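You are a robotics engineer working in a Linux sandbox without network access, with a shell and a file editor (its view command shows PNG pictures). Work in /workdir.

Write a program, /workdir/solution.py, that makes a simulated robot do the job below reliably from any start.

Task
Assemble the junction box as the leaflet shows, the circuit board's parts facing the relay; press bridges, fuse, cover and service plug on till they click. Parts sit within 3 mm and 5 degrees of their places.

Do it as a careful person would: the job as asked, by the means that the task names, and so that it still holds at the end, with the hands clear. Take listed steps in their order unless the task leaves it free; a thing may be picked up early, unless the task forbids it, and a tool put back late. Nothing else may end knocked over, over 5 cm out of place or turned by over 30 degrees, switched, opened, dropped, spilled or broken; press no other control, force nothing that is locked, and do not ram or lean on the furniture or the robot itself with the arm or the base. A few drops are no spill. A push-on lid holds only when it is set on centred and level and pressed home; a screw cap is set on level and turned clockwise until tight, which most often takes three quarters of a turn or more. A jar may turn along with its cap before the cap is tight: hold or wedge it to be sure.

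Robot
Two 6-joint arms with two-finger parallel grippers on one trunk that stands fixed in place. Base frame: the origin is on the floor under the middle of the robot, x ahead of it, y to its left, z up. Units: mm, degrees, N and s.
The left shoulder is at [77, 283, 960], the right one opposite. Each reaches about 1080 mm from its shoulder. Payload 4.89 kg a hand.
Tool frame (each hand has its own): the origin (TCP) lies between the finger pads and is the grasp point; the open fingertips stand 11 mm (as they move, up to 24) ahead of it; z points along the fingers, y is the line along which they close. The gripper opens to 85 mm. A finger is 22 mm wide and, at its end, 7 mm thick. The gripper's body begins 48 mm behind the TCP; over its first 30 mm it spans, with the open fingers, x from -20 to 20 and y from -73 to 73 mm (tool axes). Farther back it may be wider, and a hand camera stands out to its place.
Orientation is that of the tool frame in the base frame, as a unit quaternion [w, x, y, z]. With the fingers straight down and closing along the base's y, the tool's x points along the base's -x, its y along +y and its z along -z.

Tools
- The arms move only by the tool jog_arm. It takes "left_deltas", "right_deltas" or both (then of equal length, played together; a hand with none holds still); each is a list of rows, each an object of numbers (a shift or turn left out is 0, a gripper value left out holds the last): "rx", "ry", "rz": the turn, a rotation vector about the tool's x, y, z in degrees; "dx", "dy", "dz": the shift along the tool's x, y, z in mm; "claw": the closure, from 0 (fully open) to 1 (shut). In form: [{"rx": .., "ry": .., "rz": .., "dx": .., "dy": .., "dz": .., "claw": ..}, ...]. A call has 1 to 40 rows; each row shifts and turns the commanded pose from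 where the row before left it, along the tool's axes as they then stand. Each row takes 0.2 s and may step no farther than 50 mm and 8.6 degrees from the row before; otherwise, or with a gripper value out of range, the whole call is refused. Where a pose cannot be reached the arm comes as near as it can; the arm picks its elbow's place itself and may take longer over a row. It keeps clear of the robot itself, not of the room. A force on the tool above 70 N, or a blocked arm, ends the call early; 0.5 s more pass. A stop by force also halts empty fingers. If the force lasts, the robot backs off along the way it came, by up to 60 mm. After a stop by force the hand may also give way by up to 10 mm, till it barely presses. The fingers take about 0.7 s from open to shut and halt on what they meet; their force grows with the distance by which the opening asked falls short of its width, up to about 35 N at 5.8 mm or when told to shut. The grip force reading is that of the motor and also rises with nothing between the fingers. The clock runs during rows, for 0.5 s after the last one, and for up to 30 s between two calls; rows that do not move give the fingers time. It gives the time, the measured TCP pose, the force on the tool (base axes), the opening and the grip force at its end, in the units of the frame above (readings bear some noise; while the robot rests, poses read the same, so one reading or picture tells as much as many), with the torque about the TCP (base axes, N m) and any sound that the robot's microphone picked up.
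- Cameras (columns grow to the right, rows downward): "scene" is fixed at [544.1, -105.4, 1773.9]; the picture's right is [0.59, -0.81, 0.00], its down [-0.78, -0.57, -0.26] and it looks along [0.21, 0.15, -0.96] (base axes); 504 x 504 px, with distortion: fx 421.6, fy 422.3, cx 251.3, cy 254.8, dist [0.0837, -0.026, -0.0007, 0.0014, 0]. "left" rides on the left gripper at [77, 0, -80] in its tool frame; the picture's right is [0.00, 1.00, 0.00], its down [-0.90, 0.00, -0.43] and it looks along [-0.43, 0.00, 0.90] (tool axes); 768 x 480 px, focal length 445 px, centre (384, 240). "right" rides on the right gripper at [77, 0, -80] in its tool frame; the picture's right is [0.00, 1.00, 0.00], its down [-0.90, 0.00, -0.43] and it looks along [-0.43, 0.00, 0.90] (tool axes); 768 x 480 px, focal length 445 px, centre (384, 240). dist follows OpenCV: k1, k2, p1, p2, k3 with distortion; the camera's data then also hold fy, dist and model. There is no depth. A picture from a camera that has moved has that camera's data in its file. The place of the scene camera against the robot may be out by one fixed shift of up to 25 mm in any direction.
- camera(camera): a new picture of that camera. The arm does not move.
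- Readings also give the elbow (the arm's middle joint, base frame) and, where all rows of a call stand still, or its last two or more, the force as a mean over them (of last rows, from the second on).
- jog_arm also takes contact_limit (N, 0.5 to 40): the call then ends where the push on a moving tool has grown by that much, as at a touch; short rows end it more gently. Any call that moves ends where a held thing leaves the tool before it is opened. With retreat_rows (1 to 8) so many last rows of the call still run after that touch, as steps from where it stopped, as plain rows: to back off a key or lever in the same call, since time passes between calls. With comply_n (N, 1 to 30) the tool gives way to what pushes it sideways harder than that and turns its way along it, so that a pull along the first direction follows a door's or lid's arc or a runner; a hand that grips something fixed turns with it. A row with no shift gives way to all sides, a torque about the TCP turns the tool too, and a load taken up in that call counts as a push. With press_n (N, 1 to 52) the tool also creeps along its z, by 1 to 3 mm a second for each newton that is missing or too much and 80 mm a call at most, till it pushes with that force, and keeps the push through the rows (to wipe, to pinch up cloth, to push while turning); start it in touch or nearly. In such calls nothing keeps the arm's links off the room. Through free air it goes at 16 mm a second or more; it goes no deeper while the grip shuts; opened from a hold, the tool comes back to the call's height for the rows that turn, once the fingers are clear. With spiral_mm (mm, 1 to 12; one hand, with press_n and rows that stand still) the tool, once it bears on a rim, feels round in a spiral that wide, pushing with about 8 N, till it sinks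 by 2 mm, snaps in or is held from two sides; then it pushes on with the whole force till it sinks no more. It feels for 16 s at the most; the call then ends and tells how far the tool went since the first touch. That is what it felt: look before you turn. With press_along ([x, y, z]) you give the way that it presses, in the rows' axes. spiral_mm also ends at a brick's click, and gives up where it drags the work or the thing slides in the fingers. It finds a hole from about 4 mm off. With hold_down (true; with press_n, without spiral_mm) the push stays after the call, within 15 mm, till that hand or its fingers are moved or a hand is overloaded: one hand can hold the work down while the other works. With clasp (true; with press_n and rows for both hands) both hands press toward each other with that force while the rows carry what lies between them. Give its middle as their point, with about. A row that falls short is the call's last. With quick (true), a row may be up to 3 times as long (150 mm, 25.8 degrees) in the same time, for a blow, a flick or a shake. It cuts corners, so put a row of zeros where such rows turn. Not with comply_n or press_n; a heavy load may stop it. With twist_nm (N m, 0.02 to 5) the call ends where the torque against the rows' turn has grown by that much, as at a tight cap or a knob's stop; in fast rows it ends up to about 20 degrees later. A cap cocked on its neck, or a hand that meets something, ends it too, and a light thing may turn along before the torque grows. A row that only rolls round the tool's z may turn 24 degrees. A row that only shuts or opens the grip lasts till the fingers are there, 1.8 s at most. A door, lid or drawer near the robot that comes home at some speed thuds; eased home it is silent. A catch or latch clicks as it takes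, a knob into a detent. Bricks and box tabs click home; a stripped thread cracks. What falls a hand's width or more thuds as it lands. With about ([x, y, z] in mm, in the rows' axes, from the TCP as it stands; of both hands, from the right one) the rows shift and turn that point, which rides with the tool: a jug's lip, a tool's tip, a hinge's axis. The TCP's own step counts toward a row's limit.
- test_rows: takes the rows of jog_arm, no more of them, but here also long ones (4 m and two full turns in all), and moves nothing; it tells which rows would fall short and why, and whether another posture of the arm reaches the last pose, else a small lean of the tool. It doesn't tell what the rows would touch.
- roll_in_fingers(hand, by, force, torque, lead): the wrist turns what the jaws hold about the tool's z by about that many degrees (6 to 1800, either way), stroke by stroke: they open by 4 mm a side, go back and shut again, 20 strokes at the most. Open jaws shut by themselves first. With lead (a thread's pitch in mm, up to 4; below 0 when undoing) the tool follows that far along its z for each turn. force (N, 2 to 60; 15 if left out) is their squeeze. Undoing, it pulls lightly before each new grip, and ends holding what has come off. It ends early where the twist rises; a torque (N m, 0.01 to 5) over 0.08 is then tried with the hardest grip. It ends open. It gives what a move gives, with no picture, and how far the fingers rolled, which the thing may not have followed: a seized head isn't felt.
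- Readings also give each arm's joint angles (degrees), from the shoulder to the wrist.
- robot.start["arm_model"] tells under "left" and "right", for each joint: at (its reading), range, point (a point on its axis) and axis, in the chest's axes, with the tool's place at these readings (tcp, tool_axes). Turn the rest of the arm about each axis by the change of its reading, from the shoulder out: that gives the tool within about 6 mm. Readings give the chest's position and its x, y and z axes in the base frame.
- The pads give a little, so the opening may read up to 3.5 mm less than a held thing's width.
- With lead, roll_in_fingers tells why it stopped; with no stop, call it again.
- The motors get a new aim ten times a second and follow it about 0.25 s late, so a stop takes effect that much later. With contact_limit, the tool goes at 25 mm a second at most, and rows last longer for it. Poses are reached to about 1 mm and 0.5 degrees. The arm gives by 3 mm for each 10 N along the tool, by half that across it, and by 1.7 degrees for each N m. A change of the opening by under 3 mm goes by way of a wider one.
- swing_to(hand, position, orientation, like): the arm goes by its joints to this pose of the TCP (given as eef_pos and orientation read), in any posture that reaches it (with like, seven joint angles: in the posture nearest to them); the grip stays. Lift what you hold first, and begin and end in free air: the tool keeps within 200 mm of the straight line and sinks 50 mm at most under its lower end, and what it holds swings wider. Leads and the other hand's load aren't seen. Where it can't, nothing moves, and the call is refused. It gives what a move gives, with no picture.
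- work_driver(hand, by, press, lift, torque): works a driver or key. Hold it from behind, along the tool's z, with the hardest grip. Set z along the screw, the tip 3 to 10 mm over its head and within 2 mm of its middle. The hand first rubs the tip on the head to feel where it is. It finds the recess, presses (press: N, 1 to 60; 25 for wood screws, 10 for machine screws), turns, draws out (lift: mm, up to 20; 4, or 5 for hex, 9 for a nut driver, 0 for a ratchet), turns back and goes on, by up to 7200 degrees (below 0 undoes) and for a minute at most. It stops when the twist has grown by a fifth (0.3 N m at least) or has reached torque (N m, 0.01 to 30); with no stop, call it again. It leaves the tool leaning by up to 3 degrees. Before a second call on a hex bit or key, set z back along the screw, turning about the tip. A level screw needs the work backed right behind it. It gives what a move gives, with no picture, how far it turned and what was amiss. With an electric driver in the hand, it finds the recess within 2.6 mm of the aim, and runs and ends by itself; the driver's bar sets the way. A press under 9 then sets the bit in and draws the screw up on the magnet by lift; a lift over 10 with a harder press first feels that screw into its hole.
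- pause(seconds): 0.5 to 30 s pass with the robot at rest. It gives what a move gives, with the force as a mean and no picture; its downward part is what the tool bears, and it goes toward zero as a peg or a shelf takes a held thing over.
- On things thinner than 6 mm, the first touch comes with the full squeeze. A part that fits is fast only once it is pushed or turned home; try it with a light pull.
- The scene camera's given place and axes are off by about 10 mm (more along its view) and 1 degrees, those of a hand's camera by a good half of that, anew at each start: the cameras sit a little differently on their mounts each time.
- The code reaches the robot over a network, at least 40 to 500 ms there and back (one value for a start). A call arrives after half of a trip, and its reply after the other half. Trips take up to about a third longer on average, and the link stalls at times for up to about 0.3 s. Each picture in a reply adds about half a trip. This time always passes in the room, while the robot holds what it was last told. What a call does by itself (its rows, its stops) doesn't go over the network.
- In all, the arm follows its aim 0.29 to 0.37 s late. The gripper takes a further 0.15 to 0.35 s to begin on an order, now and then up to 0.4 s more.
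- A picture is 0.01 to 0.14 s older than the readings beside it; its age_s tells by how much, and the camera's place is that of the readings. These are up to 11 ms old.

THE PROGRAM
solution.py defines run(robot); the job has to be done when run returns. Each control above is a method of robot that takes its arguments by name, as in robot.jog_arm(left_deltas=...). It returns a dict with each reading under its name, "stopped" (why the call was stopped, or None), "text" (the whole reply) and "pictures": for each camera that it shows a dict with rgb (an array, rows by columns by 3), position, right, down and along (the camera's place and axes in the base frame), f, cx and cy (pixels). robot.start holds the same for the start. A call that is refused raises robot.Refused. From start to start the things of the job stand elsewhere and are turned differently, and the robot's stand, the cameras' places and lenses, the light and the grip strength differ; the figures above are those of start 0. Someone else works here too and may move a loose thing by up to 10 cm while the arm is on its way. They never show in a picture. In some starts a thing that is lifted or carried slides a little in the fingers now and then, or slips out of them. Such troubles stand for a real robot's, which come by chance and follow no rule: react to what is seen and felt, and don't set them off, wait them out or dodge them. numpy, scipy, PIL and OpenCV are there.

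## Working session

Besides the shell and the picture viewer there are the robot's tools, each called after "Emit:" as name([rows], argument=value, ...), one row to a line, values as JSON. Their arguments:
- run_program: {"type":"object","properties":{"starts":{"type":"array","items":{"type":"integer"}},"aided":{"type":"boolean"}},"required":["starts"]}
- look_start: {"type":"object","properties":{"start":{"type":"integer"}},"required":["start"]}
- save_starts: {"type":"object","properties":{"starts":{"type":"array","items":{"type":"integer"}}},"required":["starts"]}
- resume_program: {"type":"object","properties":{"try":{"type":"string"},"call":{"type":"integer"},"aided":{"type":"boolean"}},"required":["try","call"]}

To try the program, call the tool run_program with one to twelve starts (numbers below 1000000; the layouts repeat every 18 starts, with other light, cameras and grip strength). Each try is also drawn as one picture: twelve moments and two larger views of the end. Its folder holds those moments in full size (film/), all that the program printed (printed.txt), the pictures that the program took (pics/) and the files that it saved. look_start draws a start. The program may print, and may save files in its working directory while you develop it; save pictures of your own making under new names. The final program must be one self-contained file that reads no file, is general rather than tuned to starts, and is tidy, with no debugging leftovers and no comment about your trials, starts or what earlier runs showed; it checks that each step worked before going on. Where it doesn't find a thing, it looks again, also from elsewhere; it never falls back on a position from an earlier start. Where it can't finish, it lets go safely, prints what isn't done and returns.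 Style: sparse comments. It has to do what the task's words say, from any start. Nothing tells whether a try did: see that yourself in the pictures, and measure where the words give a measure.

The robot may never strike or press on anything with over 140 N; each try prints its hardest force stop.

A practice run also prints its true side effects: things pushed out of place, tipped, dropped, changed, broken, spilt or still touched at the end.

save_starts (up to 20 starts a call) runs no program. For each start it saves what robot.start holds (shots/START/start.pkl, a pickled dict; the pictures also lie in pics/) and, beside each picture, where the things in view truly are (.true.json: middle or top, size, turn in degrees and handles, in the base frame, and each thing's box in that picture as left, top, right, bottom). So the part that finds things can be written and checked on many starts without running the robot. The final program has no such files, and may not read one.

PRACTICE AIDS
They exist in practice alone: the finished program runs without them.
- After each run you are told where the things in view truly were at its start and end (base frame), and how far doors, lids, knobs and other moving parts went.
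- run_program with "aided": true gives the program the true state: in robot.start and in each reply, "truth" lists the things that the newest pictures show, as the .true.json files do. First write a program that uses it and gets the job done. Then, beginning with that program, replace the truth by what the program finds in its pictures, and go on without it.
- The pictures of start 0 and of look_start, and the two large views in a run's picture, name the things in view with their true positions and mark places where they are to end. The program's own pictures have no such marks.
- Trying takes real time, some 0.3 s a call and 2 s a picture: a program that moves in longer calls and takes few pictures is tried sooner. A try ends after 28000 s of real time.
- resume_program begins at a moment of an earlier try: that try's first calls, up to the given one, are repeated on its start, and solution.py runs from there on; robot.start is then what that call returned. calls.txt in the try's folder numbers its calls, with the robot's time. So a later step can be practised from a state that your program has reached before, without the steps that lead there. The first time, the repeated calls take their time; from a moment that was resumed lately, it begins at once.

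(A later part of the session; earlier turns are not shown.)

Emit:
run_program(starts=[412,413,414,415,416,417,418,419,420,421,422,423])

```text
start 412: the program ran to its end; ended at 1041 s after 379 calls; force stops 0; side effects: none; picture: runs/043_start412/film.png
truly, at the start (base frame, mm): junction box base middle [771.0, -1.0, 775.0], turned -91.0 degrees; black contactor middle [855.0, -211.0, 766.0], turned 24.0 degrees; black contactor middle [768.0, -303.0, 766.0], turned 177.0 degrees; blue relay middle [765.0, -166.0, 757.0], turned 129.0 degrees; gold resistor middle [628.0, -63.0, 754.0], turned 95.0 degrees; green circuit board middle [912.0, 137.0, 771.0], turned -124.0 degrees; white fuse middle [913.0, 15.0, 755.0], turned 97.0 degrees; copper bridge middle [930.0, -289.0, 749.0], turned 81.0 degrees; copper bridge middle [690.0, -208.0, 749.0], turned -148.0 degrees; clear cover middle [765.0, 407.0, 783.0], turned 74.0 degrees; orange service plug middle [833.0, 212.0, 765.0], turned 86.0 degrees; board holder middle [916.0, 134.0, 748.0], turned -124.0 degrees
truly, at the end (base frame, mm): junction box base middle [771.0, 0.0, 775.0], turned -91.0 degrees; black contactor middle [805.0, -76.0, 774.0], turned 89.0 degrees; black contactor middle [808.0, 74.0, 774.0], turned -91.0 degrees; blue relay middle [727.0, -7.0, 765.0], turned 89.0 degrees; gold resistor middle [726.0, -74.0, 762.0], turned 89.0 degrees; green circuit board middle [762.0, 0.0, 775.0], turned -91.0 degrees; white fuse middle [729.0, 71.0, 775.0], turned 89.0 degrees; copper bridge middle [805.0, -46.0, 800.0], turned 89.0 degrees; copper bridge middle [807.0, 45.0, 800.0], turned -91.0 degrees; clear cover middle [771.0, 0.0, 792.0], turned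 -91.0 degrees; orange service plug middle [806.0, -1.0, 815.0], turned 89.0 degrees
Mishap: the resistor is not where it was
Mishap: the service plug slipped out
The junction box is assembled.

start 413: the program ran to its end; ended at 1471 s after 479 calls; force stops 0; side effects: none; picture: runs/043_start413/film.png
truly, at the start (base frame, mm): junction box base middle [663.0, 59.0, 775.0], turned 2.0 degrees; black contactor middle [768.0, -87.0, 766.0], turned 18.0 degrees; black contactor middle [753.0, -360.0, 766.0], turned -3.0 degrees; blue relay middle [646.0, -87.0, 757.0], turned 113.0 degrees; gold resistor middle [597.0, -256.0, 754.0], turned 9.0 degrees; green circuit board middle [889.0, 240.0, 771.0], turned -88.0 degrees; white fuse middle [709.0, -196.0, 755.0], turned -123.0 degrees; copper bridge middle [844.0, -292.0, 749.0], turned -126.0 degrees; copper bridge middle [631.0, -146.0, 749.0], turned -38.0 degrees; clear cover middle [628.0, 336.0, 783.0], turned -87.0 degrees; orange service plug middle [501.0, 12.0, 765.0], turned 89.0 degrees; board holder middle [894.0, 240.0, 748.0], turned -88.0 degrees
truly, at the end (base frame, mm): junction box base middle [664.0, 58.0, 775.0], turned 2.0 degrees; black contactor middle [588.0, 90.0, 774.0], turned -178.0 degrees; black contactor middle [738.0, 96.0, 774.0], turned 2.0 degrees; blue relay middle [673.0, 14.0, 765.0], turned -178.0 degrees; gold resistor middle [741.0, 17.0, 762.0], turned 2.0 degrees; green circuit board middle [664.0, 49.0, 775.0], turned 2.0 degrees; white fuse middle [595.0, 12.0, 775.0], turned -178.0 degrees; copper bridge middle [708.0, 95.0, 800.0], turned -178.0 degrees; copper bridge middle [617.0, 92.0, 800.0], turned 2.0 degrees; clear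 cover middle [664.0, 58.0, 792.0], turned 2.0 degrees; orange service plug middle [662.0, 93.0, 815.0], turned -178.0 degrees
Mishap: the contactor slipped out
Mishap: the circuit board slipped out
Mishap: there is no place for the hands to meet
Mishap: the cover slipped out
The junction box is assembled.

start 414: the program ran to its end; ended at 916 s after 329 calls; force stops 0; side effects: none; picture: runs/043_start414/film.png
truly, at the start (base frame, mm): junction box base middle [845.0, 146.0, 775.0], turned -99.0 degrees; black contactor middle [951.0, -40.0, 766.0], turned -104.0 degrees; black contactor middle [694.0, -211.0, 766.0], turned -86.0 degrees; blue relay middle [868.0, -107.0, 757.0], turned 176.0 degrees; gold resistor middle [1015.0, -11.0, 754.0], turned 151.0 degrees; green circuit board middle [965.0, 422.0, 771.0], turned -87.0 degrees; white fuse middle [688.0, 28.0, 755.0], turned 47.0 degrees; copper bridge middle [844.0, -272.0, 749.0], turned -86.0 degrees; copper bridge middle [718.0, -90.0, 749.0], turned -149.0 degrees; clear cover middle [834.0, 461.0, 783.0], turned -81.0 degrees; orange service plug middle [693.0, 353.0, 765.0], turned -20.0 degrees
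truly, at the end (base frame, mm): junction box base middle [844.0, 146.0, 775.0], turned -99.0 degrees; black contactor middle [867.0, 66.0, 774.0], turned -99.0 degrees; black contactor middle [890.0, 215.0, 774.0], turned -99.0 degrees; blue relay middle [800.0, 145.0, 765.0], turned -99.0 degrees; gold resistor middle [789.0, 78.0, 762.0], turned -99.0 degrees; green circuit board middle [835.0, 148.0, 775.0], turned -99.0 degrees; white fuse middle [812.0, 222.0, 775.0], turned 81.0 degrees; copper bridge middle [872.0, 96.0, 800.0], turned -98.0 degrees; copper bridge middle [886.0, 186.0, 800.0], turned -99.0 degrees; clear cover middle [844.0, 146.0, 792.0], turned -99.0 degrees; orange service plug middle [879.0, 141.0, 815.0], turned -99.0 degrees
The junction box is assembled.

start 415: the program ran to its end; ended at 808 s after 309 calls; force stops 0; side effects: none; picture: runs/043_start415/film.png
truly, at the start (base frame, mm): junction box base middle [786.0, 34.0, 775.0], turned 10.0 degrees; black contactor middle [725.0, -294.0, 766.0], turned 169.0 degrees; black contactor middle [726.0, -219.0, 766.0], turned 75.0 degrees; blue relay middle [592.0, -1.0, 757.0], turned 122.0 degrees; gold resistor middle [783.0, -205.0, 754.0], turned -102.0 degrees; green circuit board middle [907.0, 208.0, 771.0], turned -89.0 degrees; white fuse middle [796.0, -117.0, 755.0], turned -13.0 degrees; copper bridge middle [646.0, -271.0, 749.0], turned 67.0 degrees; copper bridge middle [921.0, -183.0, 749.0], turned -91.0 degrees; clear cover middle [746.0, 312.0, 783.0], turned -88.0 degrees; orange service plug middle [600.0, 166.0, 765.0], turned -161.0 degrees
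truly, at the end (base frame, mm): junction box base middle [786.0, 34.0, 775.0], turned 10.0 degrees; black contactor middle [707.0, 56.0, 774.0], turned -171.0 degrees; black contactor middle [855.0, 80.0, 774.0], turned 10.0 degrees; blue relay middle [801.0, -9.0, 765.0], turned -170.0 degrees; gold resistor middle [868.0, 2.0, 762.0], turned -170.0 degrees; green circuit board middle [788.0, 25.0, 775.0], turned 10.0 degrees; white fuse middle [725.0, -21.0, 775.0], turned 9.0 degrees; copper bridge middle [736.0, 61.0, 800.0], turned 10.0 degrees; copper bridge middle [825.0, 76.0, 800.0], turned 10.0 degrees; clear cover middle [786.0, 34.0, 792.0], turned 10.0 degrees; orange service plug middle [780.0, 68.0, 815.0], turned -171.0 degrees
Mishap: the bridge is not where it was
The junction box is assembled.

start 416: the program ran to its end; ended at 828 s after 309 calls; force stops 0; side effects: none; picture: runs/043_start416/film.png
truly, at the start (base frame, mm): junction box base middle [659.0, 78.0, 775.0], turned -92.0 degrees; black contactor middle [629.0, -270.0, 766.0], turned 111.0 degrees; black contactor middle [632.0, -152.0, 766.0], turned 87.0 degrees; blue relay middle [462.0, 64.0, 757.0], turned 46.0 degrees; gold resistor middle [541.0, -298.0, 754.0], turned 16.0 degrees; green circuit board middle [786.0, 358.0, 771.0], turned -124.0 degrees; white fuse middle [482.0, -38.0, 755.0], turned 23.0 degrees; copper bridge middle [703.0, -189.0, 749.0], turned 59.0 degrees; copper bridge middle [482.0, -170.0, 749.0], turned 28.0 degrees; clear cover middle [568.0, 375.0, 783.0], turned -177.0 degrees; orange service plug middle [482.0, 137.0, 765.0], turned -67.0 degrees; board holder middle [790.0, 355.0, 748.0], turned -124.0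 degrees; leaflet middle [936.0, -18.0, 873.0], turned -93.0 degrees
truly, at the end (base frame, mm): junction box base middle [660.0, 77.0, 775.0], turned -92.0 degrees; black contactor middle [692.0, 0.0, 774.0], turned 88.0 degrees; black contactor middle [697.0, 150.0, 774.0], turned 88.0 degrees; blue relay middle [616.0, 70.0, 765.0], turned 88.0 degrees; gold resistor middle [614.0, 3.0, 762.0], turned 88.0 degrees; green circuit board middle [651.0, 77.0, 775.0], turned -92.0 degrees; white fuse middle [618.0, 148.0, 775.0], turned 88.0 degrees; copper bridge middle [693.0, 30.0, 800.0], turned 88.0 degrees; copper bridge middle [696.0, 121.0, 800.0], turned 88.0 degrees; clear cover middle [660.0, 77.0, 792.0], turned -92.0 degrees; orange service plug middle [695.0, 76.0, 815.0], turned -92.0 degrees
Mishap: the resistor slipped out
The junction box is assembled.

start 417: the program ran to its end; ended at 930 s after 322 calls; force stops 0; side effects: none; picture: runs/043_start417/film.png
truly, at the start (base frame, mm): junction box base middle [635.0, 86.0, 775.0], turned 5.0 degrees; black contactor middle [668.0, -259.0, 766.0], turned 147.0 degrees; black contactor middle [705.0, -107.0, 766.0], turned -81.0 degrees; blue relay middle [830.0, -14.0, 757.0], turned 100.0 degrees; gold resistor middle [557.0, -162.0, 754.0], turned 128.0 degrees; green circuit board middle [839.0, 310.0, 771.0], turned -105.0 degrees; white fuse middle [743.0, -38.0, 755.0], turned 169.0 degrees; copper bridge middle [543.0, -235.0, 749.0], turned -33.0 degrees; copper bridge middle [604.0, -50.0, 749.0], turned 94.0 degrees; clear cover middle [685.0, 417.0, 783.0], turned -99.0 degrees; orange service plug middle [595.0, 224.0, 765.0], turned -69.0 degrees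; board holder middle [843.0, 309.0, 748.0], turned -105.0 degrees
truly, at the end (base frame, mm): junction box base middle [635.0, 86.0, 775.0], turned 5.0 degrees; black contactor middle [558.0, 114.0, 774.0], turned -175.0 degrees; black contactor middle [707.0, 127.0, 774.0], turned 5.0 degrees; blue relay middle [647.0, 43.0, 765.0], turned -175.0 degrees; gold resistor middle [714.0, 48.0, 762.0], turned -175.0 degrees; green circuit board middle [636.0, 77.0, 775.0], turned 5.0 degrees; white fuse middle [570.0, 36.0, 775.0], turned -174.0 degrees; copper bridge middle [587.0, 117.0, 800.0], turned 5.0 degrees; copper bridge middle [677.0, 125.0, 800.0], turned -175.0 degrees; clear cover middle [635.0, 86.0, 792.0], turned 5.0 degrees; orange service plug middle [632.0, 121.0, 815.0], turned 5.0 degrees
Mishap: the resistor is not where it was
The junction box is assembled.

start 418: the program ran to its end; ended at 845 s after 316 calls; force stops 0; side effects: none; picture: runs/043_start418/film.png
truly, at the start (base frame, mm): junction box base middle [810.0, 118.0, 775.0], turned -93.0 degrees; black contactor middle [783.0, -278.0, 766.0], turned 145.0 degrees; black contactor middle [942.0, -30.0, 766.0], turned 93.0 degrees; blue relay middle [741.0, -177.0, 757.0], turned -89.0 degrees; gold resistor middle [801.0, -349.0, 754.0], turned -28.0 degrees; green circuit board middle [927.0, 321.0, 771.0], turned -52.0 degrees; white fuse middle [810.0, -92.0, 755.0], turned 109.0 degrees; copper bridge middle [910.0, -188.0, 749.0], turned 108.0 degrees; copper bridge middle [706.0, -108.0, 749.0], turned -145.0 degrees; clear cover middle [721.0, 425.0, 783.0], turned -98.0 degrees; orange service plug middle [626.0, 184.0, 765.0],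 turned 91.0 degrees; board holder middle [931.0, 324.0, 748.0], turned -52.0 degrees
truly, at the end (base frame, mm): junction box base middle [809.0, 117.0, 775.0], turned -93.0 degrees; black contactor middle [848.0, 190.0, 774.0], turned 87.0 degrees; black contactor middle [840.0, 40.0, 774.0], turned 87.0 degrees; blue relay middle [764.0, 112.0, 765.0], turned -94.0 degrees; gold resistor middle [761.0, 45.0, 762.0], turned 87.0 degrees; green circuit board middle [800.0, 117.0, 775.0], turned -93.0 degrees; white fuse middle [769.0, 189.0, 775.0], turned 87.0 degrees; copper bridge middle [842.0, 70.0, 800.0], turned 87.0 degrees; copper bridge middle [847.0, 161.0, 800.0], turned -94.0 degrees; clear cover middle [809.0, 117.0, 792.0], turned -93.0 degrees; orange service plug middle [844.0, 115.0, 815.0], turned 86.0 degrees
The junction box is assembled.

start 419: the program ran to its end; ended at 820 s after 305 calls; force stops 0; side effects: none; picture: runs/043_start419/film.png
truly, at the start (base frame, mm): junction box base middle [710.0, 45.0, 775.0], turned -93.0 degrees; black contactor middle [562.0, 51.0, 766.0], turned 73.0 degrees; black contactor middle [843.0, 178.0, 766.0], turned -17.0 degrees; blue relay middle [644.0, -225.0, 757.0], turned 124.0 degrees; gold resistor middle [669.0, -304.0, 754.0], turned 176.0 degrees; green circuit board middle [873.0, 302.0, 771.0], turned -103.0 degrees; white fuse middle [563.0, 144.0, 755.0], turned -88.0 degrees; copper bridge middle [560.0, -180.0, 749.0], turned 149.0 degrees; copper bridge middle [564.0, -90.0, 749.0], turned 97.0 degrees; clear cover middle [751.0, 378.0, 783.0], turned -90.0 degrees; orange service plug middle [581.0, 394.0, 765.0], turned -179.0 degrees;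 board holder middle [878.0, 301.0, 748.0], turned -103.0 degrees
truly, at the end (base frame, mm): junction box base middle [710.0, 45.0, 775.0], turned -94.0 degrees; black contactor middle [749.0, 118.0, 774.0], turned 86.0 degrees; black contactor middle [740.0, -32.0, 774.0], turned -93.0 degrees; blue relay middle [665.0, 40.0, 765.0], turned 87.0 degrees; gold resistor middle [661.0, -27.0, 762.0], turned -93.0 degrees; green circuit board middle [701.0, 46.0, 775.0], turned -94.0 degrees; white fuse middle [670.0, 118.0, 775.0], turned -93.0 degrees; copper bridge middle [742.0, -2.0, 800.0], turned 87.0 degrees; copper bridge middle [748.0, 89.0, 800.0], turned 87.0 degrees; clear cover middle [710.0, 45.0, 792.0], turned -93.0 degrees; orange service plug middle [745.0, 43.0, 815.0], turned 86.0 degrees
Mishap: the circuit board did not come up as it should
The junction box is assembled.

start 420: the program ran to its end; ended at 744 s after 285 calls; force stops 0; side effects: none; picture: runs/043_start420/film.png
truly, at the start (base frame, mm): junction box base middle [700.0, 109.0, 775.0], turned 175.0 degrees; black contactor middle [495.0, 113.0, 766.0], turned -174.0 degrees; black contactor middle [633.0, -124.0, 766.0], turned 5.0 degrees; blue relay middle [553.0, -14.0, 757.0], turned -158.0 degrees; gold resistor middle [541.0, -183.0, 754.0], turned -88.0 degrees; green circuit board middle [789.0, 265.0, 771.0], turned -88.0 degrees; white fuse middle [762.0, -79.0, 755.0], turned -43.0 degrees; copper bridge middle [566.0, -71.0, 749.0], turned -4.0 degrees; copper bridge middle [730.0, -197.0, 749.0], turned 118.0 degrees; clear cover middle [625.0, 389.0, 783.0], turned 59.0 degrees; orange service plug middle [802.0, 484.0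, 765.0], turned -107.0 degrees; board holder middle [794.0, 266.0, 748.0], turned -88.0 degrees; leaflet middle [960.0, 177.0, 873.0], turned -90.0 degrees
truly, at the end (base frame, mm): junction box base middle [700.0, 109.0, 775.0], turned 174.0 degrees; black contactor middle [772.0, 67.0, 774.0], turned 174.0 degrees; black contactor middle [623.0, 82.0, 774.0], turned -6.0 degrees; blue relay middle [697.0, 154.0, 765.0], turned 174.0 degrees; gold resistor middle [631.0, 161.0, 762.0], turned -6.0 degrees; green circuit board middle [701.0, 118.0, 775.0], turned 174.0 degrees; white fuse middle [774.0, 146.0, 775.0], turned -6.0 degrees; copper bridge middle [742.0, 70.0, 800.0], turned -6.0 degrees; copper bridge middle [652.0, 79.0, 800.0], turned 174.0 degrees; clear cover middle [700.0, 109.0, 792.0], turned 174.0 degrees; orange service plug middle [697.0, 74.0, 815.0], turned 174.0 degrees
The junction box is assembled.

start 421: the program ran to its end; ended at 874 s after 316 calls; force stops 0; side effects: none; picture: runs/043_start421/film.png
truly, at the start (base frame, mm): junction box base middle [625.0, 50.0, 775.0], turned -90.0 degrees; black contactor middle [602.0, -282.0, 766.0], turned 12.0 degrees; black contactor middle [756.0, -115.0, 766.0], turned 18.0 degrees; blue relay middle [532.0, -175.0, 757.0], turned -69.0 degrees; gold resistor middle [796.0, 63.0, 754.0], turned 53.0 degrees; green circuit board middle [730.0, 339.0, 771.0], turned -80.0 degrees; white fuse middle [513.0, -263.0, 755.0], turned -101.0 degrees; copper bridge middle [686.0, -321.0, 749.0], turned 165.0 degrees; copper bridge middle [645.0, -160.0, 749.0], turned -111.0 degrees; clear cover middle [557.0, 362.0, 783.0], turned -74.0 degrees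; orange service plug middle [470.0, 39.0, 765.0], turned 88.0 degrees; board holder middle [734.0, 340.0, 748.0], turned -80.0 degrees
truly, at the end (base frame, mm): junction box base middle [624.0, 51.0, 775.0], turned -90.0 degrees; black contactor middle [659.0, -24.0, 774.0], turned 90.0 degrees; black contactor middle [659.0, 126.0, 774.0], turned 90.0 degrees; blue relay middle [580.0, 43.0, 765.0], turned -90.0 degrees; gold resistor middle [580.0, -24.0, 762.0], turned 90.0 degrees; green circuit board middle [615.0, 51.0, 775.0], turned -90.0 degrees; white fuse middle [580.0, 121.0, 775.0], turned -90.0 degrees; copper bridge middle [659.0, 6.0, 800.0], turned -91.0 degrees; copper bridge middle [659.0, 97.0, 800.0], turned -91.0 degrees; clear cover middle [624.0, 51.0, 792.0], turned -90.0 degrees; orange service plug middle [659.0, 51.0, 815.0], turned 89.0 degrees
Mishap: the service plug was not gripped
The junction box is assembled.

start 422: the program ran to its end; ended at 908 s after 352 calls; force stops 0; side effects: none; picture: runs/043_start422/film.png
truly, at the start (base frame, mm): junction box base middle [750.0, -45.0, 775.0], turned -70.0 degrees; black contactor middle [951.0, -160.0, 766.0], turned -10.0 degrees; black contactor middle [808.0, -274.0, 766.0], turned 154.0 degrees; blue relay middle [957.0, -333.0, 757.0], turned 105.0 degrees; gold resistor middle [738.0, -453.0, 754.0], turned -88.0 degrees; green circuit board middle [929.0, 248.0, 771.0], turned -104.0 degrees; white fuse middle [726.0, -272.0, 755.0], turned 53.0 degrees; copper bridge middle [603.0, -136.0, 749.0], turned 81.0 degrees; copper bridge middle [616.0, -251.0, 749.0], turned -62.0 degrees; clear cover middle [775.0, 263.0, 783.0], turned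 -105.0 degrees; orange service plug middle [622.0, 275.0, 765.0], turned 30.0 degrees
truly, at the end (base frame, mm): junction box base middle [749.0, -44.0, 775.0], turned -70.0 degrees; black contactor middle [809.0, -102.0, 774.0], turned -70.0 degrees; black contactor middle [756.0, 38.0, 774.0], turned 111.0 degrees; blue relay middle [711.0, -67.0, 765.0], turned 111.0 degrees; gold resistor middle [734.0, -130.0, 762.0], turned -69.0 degrees; green circuit board middle [741.0, -47.0, 775.0], turned -70.0 degrees; white fuse middle [684.0, 6.0, 775.0], turned 111.0 degrees; copper bridge middle [798.0, -75.0, 800.0], turned -69.0 degrees; copper bridge middle [766.0, 10.0, 800.0], turned -69.0 degrees; clear cover middle [749.0, -44.0, 792.0], turned -70.0 degrees; orange service plug middle [782.0, -32.0, 815.0], turned -69.0 degrees
Mishap: the bridge slipped out
Mishap: the bridge is not where it was
The junction box is assembled.

start 423: the program ran to its end; ended at 784 s after 300 calls; force stops 0; side effects: none; picture: runs/043_start423/film.png
truly, at the start (base frame, mm): junction box base middle [692.0, 25.0, 775.0], turned 165.0 degrees; black contactor middle [712.0, -172.0, 766.0], turned -158.0 degrees; black contactor middle [831.0, -187.0, 766.0], turned -125.0 degrees; blue relay middle [516.0, -48.0, 757.0], turned 170.0 degrees; gold resistor middle [500.0, -240.0, 754.0], turned 95.0 degrees; green circuit board middle [805.0, 217.0, 771.0], turned -70.0 degrees; white fuse middle [622.0, 185.0, 755.0], turned 45.0 degrees; copper bridge middle [530.0, -170.0, 749.0], turned -121.0 degrees; copper bridge middle [713.0, -275.0, 749.0], turned -168.0 degrees; clear cover middle [659.0, 387.0, 783.0], turned -100.0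 degrees; orange service plug middle [497.0, 66.0, 765.0], turned -85.0 degrees; board holder middle [810.0, 219.0, 748.0], turned -70.0 degrees; leaflet middle [971.0, 184.0, 873.0], turned -88.0 degrees
truly, at the end (base frame, mm): junction box base middle [692.0, 25.0, 775.0], turned 165.0 degrees; black contactor middle [756.0, -29.0, 774.0], turned 165.0 degrees; black contactor middle [610.0, 9.0, 774.0], turned 165.0 degrees; blue relay middle [695.0, 69.0, 765.0], turned 165.0 degrees; gold resistor middle [630.0, 86.0, 762.0], turned 165.0 degrees; green circuit board middle [694.0, 33.0, 775.0], turned 165.0 degrees; white fuse middle [770.0, 49.0, 775.0], turned -15.0 degrees; copper bridge middle [639.0, 2.0, 800.0], turned 165.0 degrees; copper bridge middle [727.0, -21.0, 800.0], turned 165.0 degrees; clear cover middle [692.0, 25.0, 792.0], turned 165.0 degrees; orange service plug middle [683.0, -9.0, 815.0], turned -15.0 degrees
Mishap: the contactor is not where it was
The junction box is assembled.
```

```bash
cd /workdir && cat dev/ends.py && ls runs/043_start413 && cat runs/043_start413/printed.txt | head -30
```

```text
"""ends.py: stdin lines 'start x y yaw | 10 x (x y z yaw)' in the order of the run's report; prints the worst offsets"""
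import sys,numpy as np
names='contactor contactor relay resistor board fuse bridge bridge cover plug'.split()
seats=dict(contactor=[(-75,35,774),(75,35,774)],relay=[(8,-44,765)],resistor=[(75,-44,762)],board=[(0,-9.2,775)],fuse=[(-70,-44,775)],bridge=[(-45.5,35,800),(45.5,35,800)],cover=[(0,0,792)],plug=[(0,35,815)])
for l in sys.stdin:
    v=[float(x) for x in l.replace('|',' ').split()]
    if not v: continue
    st,bx,by,ba=v[:4]; c,s=np.cos(np.radians(ba)),np.sin(np.radians(ba)); res=[]
    for n,(x,y,z,a) in zip(names,np.reshape(v[4:],(10,4))):
        p=np.array([c*(x-bx)+s*(y-by),-s*(x-bx)+c*(y-by),z]); per=360 if n in('board','cover') else 180
        res.append((min(np.linalg.norm(p-q) for q in seats[n]),abs((a-ba+per/2)%per-per/2),n,p))
    w=max(res,key=lambda r:r[0]); print(int(st),'worst %.1f mm (%s), turn %d, board y %.1f'%(w[0],w[2],max(r[1] for r in res),res[4][3][1]))
calls.txt
film
film.png
pics
printed.txt
solution.py
Mishap: the contactor slipped out
Mishap: the circuit board slipped out
Mishap: there is no place for the hands to meet
Mishap: the cover slipped out
The junction box is assembled.
```

View /workdir/runs/043_start413/film.png

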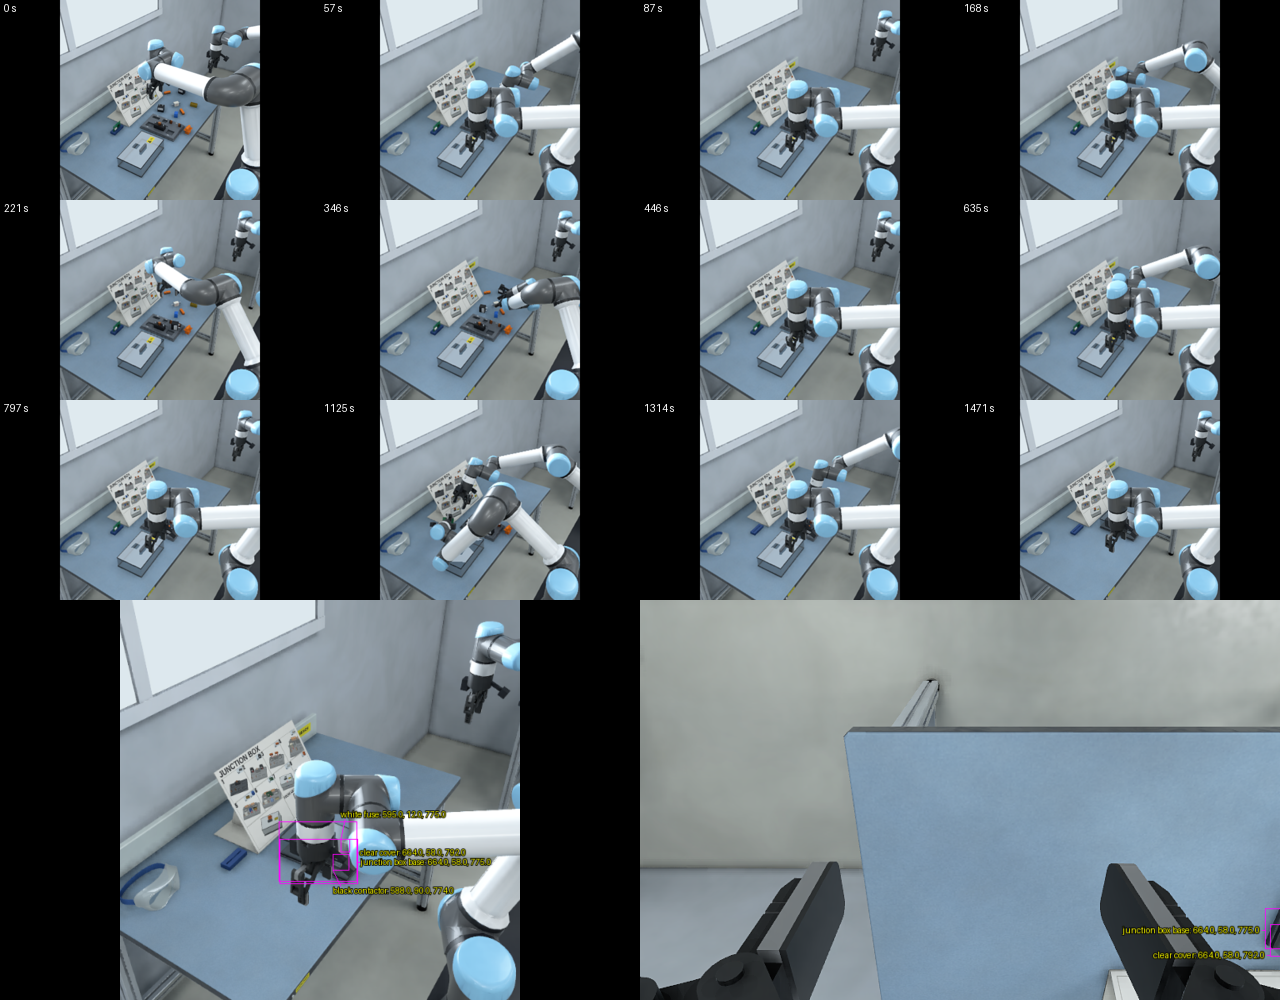

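```bash
cd /workdir && python3 dev/ends.py <<'E'
412 771 0 -91 | 805 -76 774 89 808 74 774 -91 727 -7 765 89 726 -74 762 89 762 0 775 -91 729 71 775 89 805 -46 800 89 807 45 800 -91 771 0 792 -91 806 -1 815 89
413 664 58 2 | 588 90 774 -178 738 96 774 2 673 14 765 -178 741 17 762 2 664 49 775 2 595 12 775 -178 708 95 800 -178 617 92 800 2 664 58 792 2 662 93 815 -178
414 844 146 -99 | 867 66 774 -99 890 215 774 -99 800 145 765 -99 789 78 762 -99 835 148 775 -99 812 222 775 81 872 96 800 -98 886 186 800 -99 844 146 792 -99 879 141 815 -99
415 786 34 10 | 707 56 774 -171 855 80 774 10 801 -9 765 -170 868 2 762 -170 788 25 775 10 725 -21 775 9 736 61 800 10 825 76 800 10 786 34 792 10 780 68 815 -171
416 660 77 -92 | 692 0 774 88 697 150 774 88 616 70 765 88 614 3 762 88 651 77 775 -92 618 148 775 88 693 30 800 88 696 121 800 88 660 77 792 -92 695 76 815 -92
417 635 86 5 | 558 114 774 -175 707 127 774 5 647 43 765 -175 714 48 762 -175 636 77 775 5 570 36 775 -174 587 117 800 5 677 125 800 -175 635 86 792 5 632 121 815 5
418 809 117 -93 | 848 190 774 87 840 40 774 87 764 112 765 -94 761 45 762 87 800 117 775 -93 769 189 775 87 842 70 800 87 847 161 800 -94 809 117 792 -93 844 115 815 86
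419 710 45 -94 | 749 118 774 86 740 -32 774 -93 665 40 765 87 661 -27 762 -93 701 46 775 -94 670 118 775 -93 742 -2 800 87 748 89 800 87 710 45 792 -93 745 43 815 86
420 700 109 174 | 772 67 774 174 623 82 774 -6 697 154 765 174 631 161 762 -6 701 118 775 174 774 146 775 -6 742 70 800 -6 652 79 800 174 700 109 792 174 697 74 815 174
421 624 51 -90 | 659 -24 774 90 659 126 774 90 580 43 765 -90 580 -24 762 90 615 51 775 -90 580 121 775 -90 659 6 800 -91 659 97 800 -91 624 51 792 -90 659 51 815 89
422 749 -44 -70 | 809 -102 774 -70 756 38 774 111 711 -67 765 111 734 -130 762 -69 741 -47 775 -70 684 6 775 111 798 -75 800 -69 766 10 800 -69 749 -44 792 -70 782 -32 815 -69
423 692 25 165 | 756 -29 774 165 610 9 774 165 695 69 765 165 630 86 762 165 694 33 775 165 770 49 775 -15 639 2 800 165 727 -21 800 165 692 25 792 165 683 -9 815 -15
E
cmp solution.py tmp/final_v4.py && echo same
```

```text
412 worst 0.8 mm (fuse), turn 0, board y -9.0
413 worst 0.8 mm (plug), turn 0, board y -9.0
414 worst 0.8 mm (resistor), turn 1, board y -9.2
415 worst 1.9 mm (contactor), turn 1, board y -9.2
416 worst 0.9 mm (contactor), turn 0, board y -9.0
417 worst 0.9 mm (fuse), turn 1, board y -9.1
418 worst 0.9 mm (relay), turn 1, board y -9.0
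419 worst 1.3 mm (contactor), turn 1, board y -9.0
420 worst 1.3 mm (contactor), turn 0, board y -9.1
421 worst 0.5 mm (bridge), turn 1, board y -9.0
422 worst 1.5 mm (contactor), turn 1, board y -8.5
423 worst 1.7 mm (contactor), turn 0, board y -8.2
same
```

Emit:
run_program(starts=[424,425,426,427,428,429,430,431,432,433,434,435])

```text
start 424: the program ran to its end; ended at 736 s after 284 calls; force stops 0; side effects: none; picture: runs/044_start424/film.png
truly, at the start (base frame, mm): junction box base middle [599.0, 34.0, 775.0], turned 8.0 degrees; black contactor middle [834.0, 45.0, 766.0], turned -168.0 degrees; black contactor middle [741.0, -177.0, 766.0], turned 40.0 degrees; blue relay middle [638.0, -272.0, 757.0], turned -14.0 degrees; gold resistor middle [569.0, -297.0, 754.0], turned -68.0 degrees; green circuit board middle [832.0, 239.0, 771.0], turned -72.0 degrees; white fuse middle [670.0, -423.0, 755.0], turned -69.0 degrees; copper bridge middle [593.0, -149.0, 749.0], turned 166.0 degrees; copper bridge middle [530.0, -228.0, 749.0], turned -15.0 degrees; clear cover middle [680.0, 321.0, 783.0], turned -78.0 degrees; orange service plug middle [525.0, 232.0, 765.0], turned -80.0 degrees; board holder middle [836.0, 240.0, 748.0], turned -72.0 degrees
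truly, at the end (base frame, mm): junction box base middle [599.0, 34.0, 775.0], turned 8.0 degrees; black contactor middle [669.0, 79.0, 774.0], turned -172.0 degrees; black contactor middle [520.0, 59.0, 774.0], turned 8.0 degrees; blue relay middle [614.0, -8.0, 765.0], turned 7.0 degrees; gold resistor middle [680.0, 1.0, 762.0], turned 8.0 degrees; green circuit board middle [600.0, 25.0, 775.0], turned 8.0 degrees; white fuse middle [536.0, -19.0, 776.0], turned 8.0 degrees; copper bridge middle [640.0, 75.0, 800.0], turned -172.0 degrees; copper bridge middle [549.0, 63.0, 800.0], turned 8.0 degrees; clear cover middle [599.0, 34.0, 792.0], turned 8.0 degrees; orange service plug middle [595.0, 69.0, 815.0], turned -172.0 degrees
The junction box is assembled.

start 425: the program ran to its end; ended at 700 s after 274 calls; force stops 0; side effects: none; picture: runs/044_start425/film.png
truly, at the start (base frame, mm): junction box base middle [779.0, -53.0, 775.0], turned -112.0 degrees; black contactor middle [612.0, -389.0, 766.0], turned 8.0 degrees; black contactor middle [587.0, -521.0, 766.0], turned -43.0 degrees; blue relay middle [584.0, 77.0, 757.0], turned -164.0 degrees; gold resistor middle [560.0, -2.0, 754.0], turned 145.0 degrees; green circuit board middle [865.0, 181.0, 771.0], turned -96.0 degrees; white fuse middle [774.0, -287.0, 755.0], turned -98.0 degrees; copper bridge middle [837.0, -297.0, 749.0], turned -26.0 degrees; copper bridge middle [615.0, -65.0, 749.0], turned -18.0 degrees; clear cover middle [724.0, 258.0, 783.0], turned -84.0 degrees; orange service plug middle [570.0, 176.0, 765.0], turned 15.0 degrees; board holder middle [870.0, 180.0, 748.0], turned -96.0 degrees
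truly, at the end (base frame, mm): junction box base middle [779.0, -54.0, 775.0], turned -112.0 degrees; black contactor middle [840.0, 2.0, 774.0], turned 67.0 degrees; black contactor middle [783.0, -137.0, 774.0], turned 67.0 degrees; blue relay middle [735.0, -45.0, 765.0], turned -113.0 degrees; gold resistor middle [710.0, -107.0, 762.0], turned -113.0 degrees; green circuit board middle [770.0, -51.0, 775.0], turned -112.0 degrees; white fuse middle [765.0, 28.0, 775.0], turned -112.0 degrees; copper bridge middle [829.0, -25.0, 800.0], turned 67.0 degrees; copper bridge middle [794.0, -109.0, 800.0], turned 67.0 degrees; clear cover middle [779.0, -54.0, 792.0], turned -113.0 degrees; orange service plug middle [811.0, -67.0, 815.0], turned 67.0 degrees
The junction box is assembled.

start 426: the program ran to its end; ended at 814 s after 281 calls; force stops 0; side effects: none; picture: runs/044_start426/film.png
truly, at the start (base frame, mm): junction box base middle [753.0, -15.0, 775.0], turned -77.0 degrees; black contactor middle [807.0, -447.0, 766.0], turned 134.0 degrees; black contactor middle [890.0, -316.0, 766.0], turned 105.0 degrees; blue relay middle [702.0, -190.0, 757.0], turned 146.0 degrees; gold resistor middle [890.0, -370.0, 754.0], turned 6.0 degrees; green circuit board middle [919.0, 261.0, 771.0], turned -105.0 degrees; white fuse middle [916.0, 11.0, 755.0], turned 103.0 degrees; copper bridge middle [785.0, -220.0, 749.0], turned -180.0 degrees; copper bridge middle [710.0, -247.0, 749.0], turned 151.0 degrees; clear cover middle [738.0, 252.0, 783.0], turned 163.0 degrees; orange service plug middle [606.0, -33.0, 765.0], turned 109.0 degrees; board holder middle [923.0, 260.0, 748.0], turned -105.0 degrees
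truly, at the end (base frame, mm): junction box base middle [754.0, -16.0, 775.0], turned -77.0 degrees; black contactor middle [771.0, 65.0, 774.0], turned 103.0 degrees; black contactor middle [805.0, -81.0, 774.0], turned 103.0 degrees; blue relay middle [713.0, -34.0, 765.0], turned 103.0 degrees; gold resistor middle [728.0, -99.0, 762.0], turned 103.0 degrees; green circuit board middle [745.0, -18.0, 775.0], turned -77.0 degrees; white fuse middle [695.0, 42.0, 775.0], turned 103.0 degrees; copper bridge middle [778.0, 36.0, 800.0], turned -77.0 degrees; copper bridge middle [798.0, -52.0, 800.0], turned 103.0 degrees; clear cover middle [754.0, -16.0, 792.0], turned -77.0 degrees; orange service plug middle [788.0, -8.0, 815.0], turned 103.0 degrees
The junction box is assembled.

start 427: the program ran to its end; ended at 878 s after 334 calls; force stops 0; side effects: none; picture: runs/044_start427/film.png
truly, at the start (base frame, mm): junction box base middle [751.0, 129.0, 775.0], turned -84.0 degrees; black contactor middle [1058.0, -75.0, 766.0], turned 35.0 degrees; black contactor middle [832.0, -157.0, 766.0], turned 81.0 degrees; blue relay middle [778.0, -188.0, 757.0], turned -173.0 degrees; gold resistor middle [678.0, -29.0, 754.0], turned 176.0 degrees; green circuit board middle [898.0, 333.0, 771.0], turned -75.0 degrees; white fuse middle [928.0, -229.0, 755.0], turned 144.0 degrees; copper bridge middle [624.0, 84.0, 749.0], turned -92.0 degrees; copper bridge middle [618.0, -114.0, 749.0], turned 50.0 degrees; clear cover middle [713.0, 417.0, 783.0], turned 10.0 degrees; orange service plug middle [899.0, 166.0, 765.0], turned 77.0 degrees
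truly, at the end (base frame, mm): junction box base middle [750.0, 130.0, 775.0], turned -84.0 degrees; black contactor middle [792.0, 59.0, 774.0], turned 95.0 degrees; black contactor middle [778.0, 208.0, 774.0], turned 96.0 degrees; blue relay middle [706.0, 118.0, 765.0], turned -84.0 degrees; gold resistor middle [713.0, 51.0, 762.0], turned 96.0 degrees; green circuit board middle [741.0, 129.0, 775.0], turned -84.0 degrees; white fuse middle [700.0, 195.0, 775.0], turned -84.0 degrees; copper bridge middle [780.0, 178.0, 800.0], turned -84.0 degrees; copper bridge middle [789.0, 88.0, 800.0], turned 95.0 degrees; clear cover middle [750.0, 130.0, 792.0], turned -84.0 degrees; orange service plug middle [785.0, 133.0, 815.0], turned 96.0 degrees
Mishap: the contactor is not where it was
The junction box is assembled.

start 428: the program ran to its end; ended at 1292 s after 491 calls; force stops 0; side effects: none; picture: runs/044_start428/film.png
truly, at the start (base frame, mm): junction box base middle [824.0, 112.0, 775.0], turned -98.0 degrees; black contactor middle [973.0, -32.0, 766.0], turned 170.0 degrees; black contactor middle [966.0, -115.0, 766.0], turned 98.0 degrees; blue relay middle [914.0, -186.0, 757.0], turned 63.0 degrees; gold resistor middle [747.0, -189.0, 754.0], turned -61.0 degrees; green circuit board middle [978.0, 378.0, 771.0], turned -75.0 degrees; white fuse middle [632.0, 80.0, 755.0], turned -99.0 degrees; copper bridge middle [783.0, -318.0, 749.0], turned -40.0 degrees; copper bridge middle [864.0, -93.0, 749.0], turned -104.0 degrees; clear cover middle [834.0, 415.0, 783.0], turned -88.0 degrees; orange service plug middle [673.0, 417.0, 765.0], turned -106.0 degrees
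truly, at the end (base frame, mm): junction box base middle [824.0, 111.0, 775.0], turned -97.0 degrees; black contactor middle [869.0, 180.0, 774.0], turned -98.0 degrees; black contactor middle [849.0, 31.0, 774.0], turned 82.0 degrees; blue relay middle [780.0, 108.0, 765.0], turned 82.0 degrees; gold resistor middle [771.0, 42.0, 762.0], turned -98.0 degrees; green circuit board middle [815.0, 111.0, 775.0], turned -97.0 degrees; white fuse middle [789.0, 186.0, 775.0], turned -98.0 degrees; copper bridge middle [853.0, 61.0, 800.0], turned 82.0 degrees; copper bridge middle [864.0, 151.0, 800.0], turned -98.0 degrees; clear cover middle [824.0, 111.0, 792.0], turned -98.0 degrees; orange service plug middle [859.0, 106.0, 815.0], turned -98.0 degrees
Mishap: the contactor has slid too far in the fingers
Mishap: the right arm was stopped on its way
Mishap: the resistor slipped out
Mishap: the service plug slipped out
The junction box is assembled.

start 429: the program ran to its end; ended at 988 s after 354 calls; force stops 0; side effects: none; picture: runs/044_start429/film.png
truly, at the start (base frame, mm): junction box base middle [751.0, 37.0, 775.0], turned -22.0 degrees; black contactor middle [876.0, -202.0, 766.0], turned 74.0 degrees; black contactor middle [767.0, -327.0, 766.0], turned -66.0 degrees; blue relay middle [639.0, -253.0, 757.0], turned 160.0 degrees; gold resistor middle [627.0, -386.0, 754.0], turned 146.0 degrees; green circuit board middle [910.0, 317.0, 771.0], turned -95.0 degrees; white fuse middle [583.0, -164.0, 755.0], turned -106.0 degrees; copper bridge middle [797.0, -170.0, 749.0], turned 144.0 degrees; copper bridge middle [696.0, -259.0, 749.0], turned 47.0 degrees; clear cover middle [711.0, 330.0, 783.0], turned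 90.0 degrees; orange service plug middle [558.0, -33.0, 765.0], turned -29.0 degrees
truly, at the end (base frame, mm): junction box base middle [752.0, 36.0, 775.0], turned -22.0 degrees; black contactor middle [835.0, 40.0, 774.0], turned -22.0 degrees; black contactor middle [695.0, 96.0, 774.0], turned -22.0 degrees; blue relay middle [743.0, -8.0, 765.0], turned 158.0 degrees; gold resistor middle [805.0, -33.0, 762.0], turned 158.0 degrees; green circuit board middle [748.0, 28.0, 775.0], turned -22.0 degrees; white fuse middle [670.0, 22.0, 775.0], turned -22.0 degrees; copper bridge middle [723.0, 86.0, 800.0], turned 158.0 degrees; copper bridge middle [807.0, 52.0, 800.0], turned -22.0 degrees; clear cover middle [752.0, 36.0, 792.0], turned -22.0 degrees; orange service plug middle [765.0, 69.0, 815.0], turned -22.0 degrees
Mishap: the bridge slipped out
The junction box is assembled.

start 430: the program ran to its end; ended at 939 s after 353 calls; force stops 0; side effects: none; picture: runs/044_start430/film.png
truly, at the start (base frame, mm): junction box base middle [771.0, -1.0, 775.0], turned -91.0 degrees; black contactor middle [855.0, -211.0, 766.0], turned 24.0 degrees; black contactor middle [768.0, -303.0, 766.0], turned 177.0 degrees; blue relay middle [765.0, -166.0, 757.0], turned 129.0 degrees; gold resistor middle [628.0, -63.0, 754.0], turned 95.0 degrees; green circuit board middle [912.0, 137.0, 771.0], turned -124.0 degrees; white fuse middle [913.0, 15.0, 755.0], turned 97.0 degrees; copper bridge middle [930.0, -289.0, 749.0], turned 81.0 degrees; copper bridge middle [690.0, -208.0, 749.0], turned -148.0 degrees; clear cover middle [765.0, 407.0, 783.0], turned 74.0 degrees; orange service plug middle [833.0, 212.0, 765.0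], turned 86.0 degrees; board holder middle [916.0, 134.0, 748.0], turned -124.0 degrees; safety goggles middle [1110.0, 480.0, 777.0], turned -78.0 degrees
truly, at the end (base frame, mm): junction box base middle [771.0, -1.0, 775.0], turned -91.0 degrees; black contactor middle [804.0, -76.0, 774.0], turned 89.0 degrees; black contactor middle [807.0, 74.0, 774.0], turned -91.0 degrees; blue relay middle [726.0, -8.0, 765.0], turned 89.0 degrees; gold resistor middle [725.0, -75.0, 762.0], turned 89.0 degrees; green circuit board middle [762.0, 0.0, 775.0], turned -91.0 degrees; white fuse middle [728.0, 70.0, 775.0], turned 89.0 degrees; copper bridge middle [805.0, -47.0, 800.0], turned 89.0 degrees; copper bridge middle [806.0, 44.0, 800.0], turned -91.0 degrees; clear cover middle [771.0, -1.0, 792.0], turned -91.0 degrees; orange service plug middle [806.0, -1.0, 815.0], turned 89.0 degrees
Mishap: the contactor has slid too far in the fingers
Mishap: the contactor slipped out
The junction box is assembled.

start 431: the program ran to its end; ended at 798 s after 286 calls; force stops 0; side effects: none; picture: runs/044_start431/film.png
truly, at the start (base frame, mm): junction box base middle [663.0, 59.0, 775.0], turned 2.0 degrees; black contactor middle [768.0, -87.0, 766.0], turned 18.0 degrees; black contactor middle [753.0, -360.0, 766.0], turned -3.0 degrees; blue relay middle [646.0, -87.0, 757.0], turned 113.0 degrees; gold resistor middle [597.0, -256.0, 754.0], turned 9.0 degrees; green circuit board middle [889.0, 240.0, 771.0], turned -88.0 degrees; white fuse middle [709.0, -196.0, 755.0], turned -123.0 degrees; copper bridge middle [844.0, -292.0, 749.0], turned -126.0 degrees; copper bridge middle [631.0, -146.0, 749.0], turned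 -38.0 degrees; clear cover middle [628.0, 336.0, 783.0], turned -87.0 degrees; orange service plug middle [501.0, 12.0, 765.0], turned 89.0 degrees
truly, at the end (base frame, mm): junction box base middle [665.0, 59.0, 775.0], turned 2.0 degrees; black contactor middle [589.0, 92.0, 774.0], turned 2.0 degrees; black contactor middle [739.0, 98.0, 774.0], turned 2.0 degrees; blue relay middle [675.0, 16.0, 765.0], turned -178.0 degrees; gold resistor middle [742.0, 18.0, 762.0], turned 2.0 degrees; green circuit board middle [665.0, 50.0, 775.0], turned 2.0 degrees; white fuse middle [597.0, 13.0, 775.0], turned -178.0 degrees; copper bridge middle [709.0, 96.0, 800.0], turned -178.0 degrees; copper bridge middle [618.0, 93.0, 800.0], turned 2.0 degrees; clear cover middle [665.0, 59.0, 792.0], turned 2.0 degrees; orange service plug middle [664.0, 94.0, 815.0], turned -178.0 degrees
The junction box is assembled.

start 432: the program ran to its end; ended at 909 s after 331 calls; force stops 0; side effects: none; picture: runs/044_start432/film.png
truly, at the start (base frame, mm): junction box base middle [845.0, 146.0, 775.0], turned -99.0 degrees; black contactor middle [951.0, -40.0, 766.0], turned -104.0 degrees; black contactor middle [694.0, -211.0, 766.0], turned -86.0 degrees; blue relay middle [868.0, -107.0, 757.0], turned 176.0 degrees; gold resistor middle [1015.0, -11.0, 754.0], turned 151.0 degrees; green circuit board middle [965.0, 422.0, 771.0], turned -87.0 degrees; white fuse middle [688.0, 28.0, 755.0], turned 47.0 degrees; copper bridge middle [844.0, -272.0, 749.0], turned -86.0 degrees; copper bridge middle [718.0, -90.0, 749.0], turned -149.0 degrees; clear cover middle [834.0, 461.0, 783.0], turned -81.0 degrees; orange service plug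 middle [693.0, 353.0, 765.0], turned -20.0 degrees
truly, at the end (base frame, mm): junction box base middle [844.0, 146.0, 775.0], turned -99.0 degrees; black contactor middle [867.0, 67.0, 774.0], turned -99.0 degrees; black contactor middle [890.0, 215.0, 774.0], turned -99.0 degrees; blue relay middle [799.0, 145.0, 765.0], turned -99.0 degrees; gold resistor middle [789.0, 78.0, 762.0], turned 81.0 degrees; green circuit board middle [835.0, 147.0, 775.0], turned -99.0 degrees; white fuse middle [812.0, 222.0, 775.0], turned 81.0 degrees; copper bridge middle [872.0, 96.0, 800.0], turned -99.0 degrees; copper bridge middle [886.0, 186.0, 800.0], turned -99.0 degrees; clear cover middle [844.0, 146.0, 792.0], turned -99.0 degrees; orange service plug middle [879.0, 141.0, 815.0], turned -99.0 degrees
The junction box is assembled.

start 433: the program ran to its end; ended at 784 s after 312 calls; force stops 0; side effects: none; picture: runs/044_start433/film.png
truly, at the start (base frame, mm): junction box base middle [786.0, 34.0, 775.0], turned 10.0 degrees; black contactor middle [725.0, -294.0, 766.0], turned 169.0 degrees; black contactor middle [726.0, -219.0, 766.0], turned 75.0 degrees; blue relay middle [592.0, -1.0, 757.0], turned 122.0 degrees; gold resistor middle [783.0, -205.0, 754.0], turned -102.0 degrees; green circuit board middle [907.0, 208.0, 771.0], turned -89.0 degrees; white fuse middle [796.0, -117.0, 755.0], turned -13.0 degrees; copper bridge middle [646.0, -271.0, 749.0], turned 67.0 degrees; copper bridge middle [921.0, -183.0, 749.0], turned -91.0 degrees; clear cover middle [746.0, 312.0, 783.0], turned -88.0 degrees; orange service plug middle [600.0, 166.0, 765.0], turned -161.0 degrees
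truly, at the end (base frame, mm): junction box base middle [787.0, 35.0, 775.0], turned 10.0 degrees; black contactor middle [708.0, 58.0, 774.0], turned -170.0 degrees; black contactor middle [855.0, 83.0, 774.0], turned 9.0 degrees; blue relay middle [803.0, -6.0, 765.0], turned -171.0 degrees; gold resistor middle [868.0, 5.0, 762.0], turned -171.0 degrees; green circuit board middle [789.0, 26.0, 775.0], turned 10.0 degrees; white fuse middle [726.0, -19.0, 775.0], turned 9.0 degrees; copper bridge middle [737.0, 62.0, 800.0], turned 9.0 degrees; copper bridge middle [826.0, 77.0, 800.0], turned -170.0 degrees; clear cover middle [787.0, 35.0, 792.0], turned 9.0 degrees; orange service plug middle [782.0, 70.0, 815.0], turned -171.0 degrees
The junction box is assembled.

start 434: the program ran to its end; ended at 820 s after 286 calls; force stops 0; side effects: none; picture: runs/044_start434/film.png
truly, at the start (base frame, mm): junction box base middle [659.0, 78.0, 775.0], turned -92.0 degrees; black contactor middle [629.0, -270.0, 766.0], turned 111.0 degrees; black contactor middle [632.0, -152.0, 766.0], turned 87.0 degrees; blue relay middle [462.0, 64.0, 757.0], turned 46.0 degrees; gold resistor middle [541.0, -298.0, 754.0], turned 16.0 degrees; green circuit board middle [786.0, 358.0, 771.0], turned -124.0 degrees; white fuse middle [482.0, -38.0, 755.0], turned 23.0 degrees; copper bridge middle [703.0, -189.0, 749.0], turned 59.0 degrees; copper bridge middle [482.0, -170.0, 749.0], turned 28.0 degrees; clear cover middle [568.0, 375.0, 783.0], turned -177.0 degrees; orange service plug middle [482.0, 137.0, 765.0], turned -67.0 degrees; board holder middle [790.0, 355.0, 748.0], turned -124.0 degrees
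truly, at the end (base frame, mm): junction box base middle [660.0, 78.0, 775.0], turned -92.0 degrees; black contactor middle [693.0, 1.0, 774.0], turned 88.0 degrees; black contactor middle [697.0, 151.0, 774.0], turned 89.0 degrees; blue relay middle [616.0, 71.0, 765.0], turned 88.0 degrees; gold resistor middle [614.0, 3.0, 762.0], turned 88.0 degrees; green circuit board middle [651.0, 78.0, 775.0], turned -92.0 degrees; white fuse middle [619.0, 149.0, 775.0], turned 88.0 degrees; copper bridge middle [693.0, 31.0, 800.0], turned 88.0 degrees; copper bridge middle [696.0, 122.0, 800.0], turned 89.0 degrees; clear cover middle [660.0, 78.0, 792.0], turned -92.0 degrees; orange service plug middle [695.0, 76.0, 815.0], turned -92.0 degrees
The junction box is assembled.

start 435: the program ran to its end; ended at 716 s after 286 calls; force stops 0; side effects: none; picture: runs/044_start435/film.png
truly, at the start (base frame, mm): junction box base middle [635.0, 86.0, 775.0], turned 5.0 degrees; black contactor middle [668.0, -259.0, 766.0], turned 147.0 degrees; black contactor middle [705.0, -107.0, 766.0], turned -81.0 degrees; blue relay middle [830.0, -14.0, 757.0], turned 100.0 degrees; gold resistor middle [557.0, -162.0, 754.0], turned 128.0 degrees; green circuit board middle [839.0, 310.0, 771.0], turned -105.0 degrees; white fuse middle [743.0, -38.0, 755.0], turned 169.0 degrees; copper bridge middle [543.0, -235.0, 749.0], turned -33.0 degrees; copper bridge middle [604.0, -50.0, 749.0], turned 94.0 degrees; clear cover middle [685.0, 417.0, 783.0], turned -99.0 degrees; orange service plug middle [595.0, 224.0, 765.0], turned -69.0 degrees; board holder middle [843.0, 309.0, 748.0], turned -105.0 degrees
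truly, at the end (base frame, mm): junction box base middle [637.0, 85.0, 775.0], turned 6.0 degrees; black contactor middle [559.0, 112.0, 774.0], turned -175.0 degrees; black contactor middle [709.0, 127.0, 774.0], turned 6.0 degrees; blue relay middle [650.0, 42.0, 765.0], turned -174.0 degrees; gold resistor middle [716.0, 48.0, 762.0], turned -174.0 degrees; green circuit board middle [639.0, 76.0, 775.0], turned 6.0 degrees; white fuse middle [572.0, 35.0, 775.0], turned -174.0 degrees; copper bridge middle [589.0, 116.0, 800.0], turned 6.0 degrees; copper bridge middle [679.0, 124.0, 800.0], turned -174.0 degrees; clear cover middle [637.0, 85.0, 792.0], turned 6.0 degrees; orange service plug middle [634.0, 120.0, 815.0], turned 6.0 degrees
The junction box is assembled.
```

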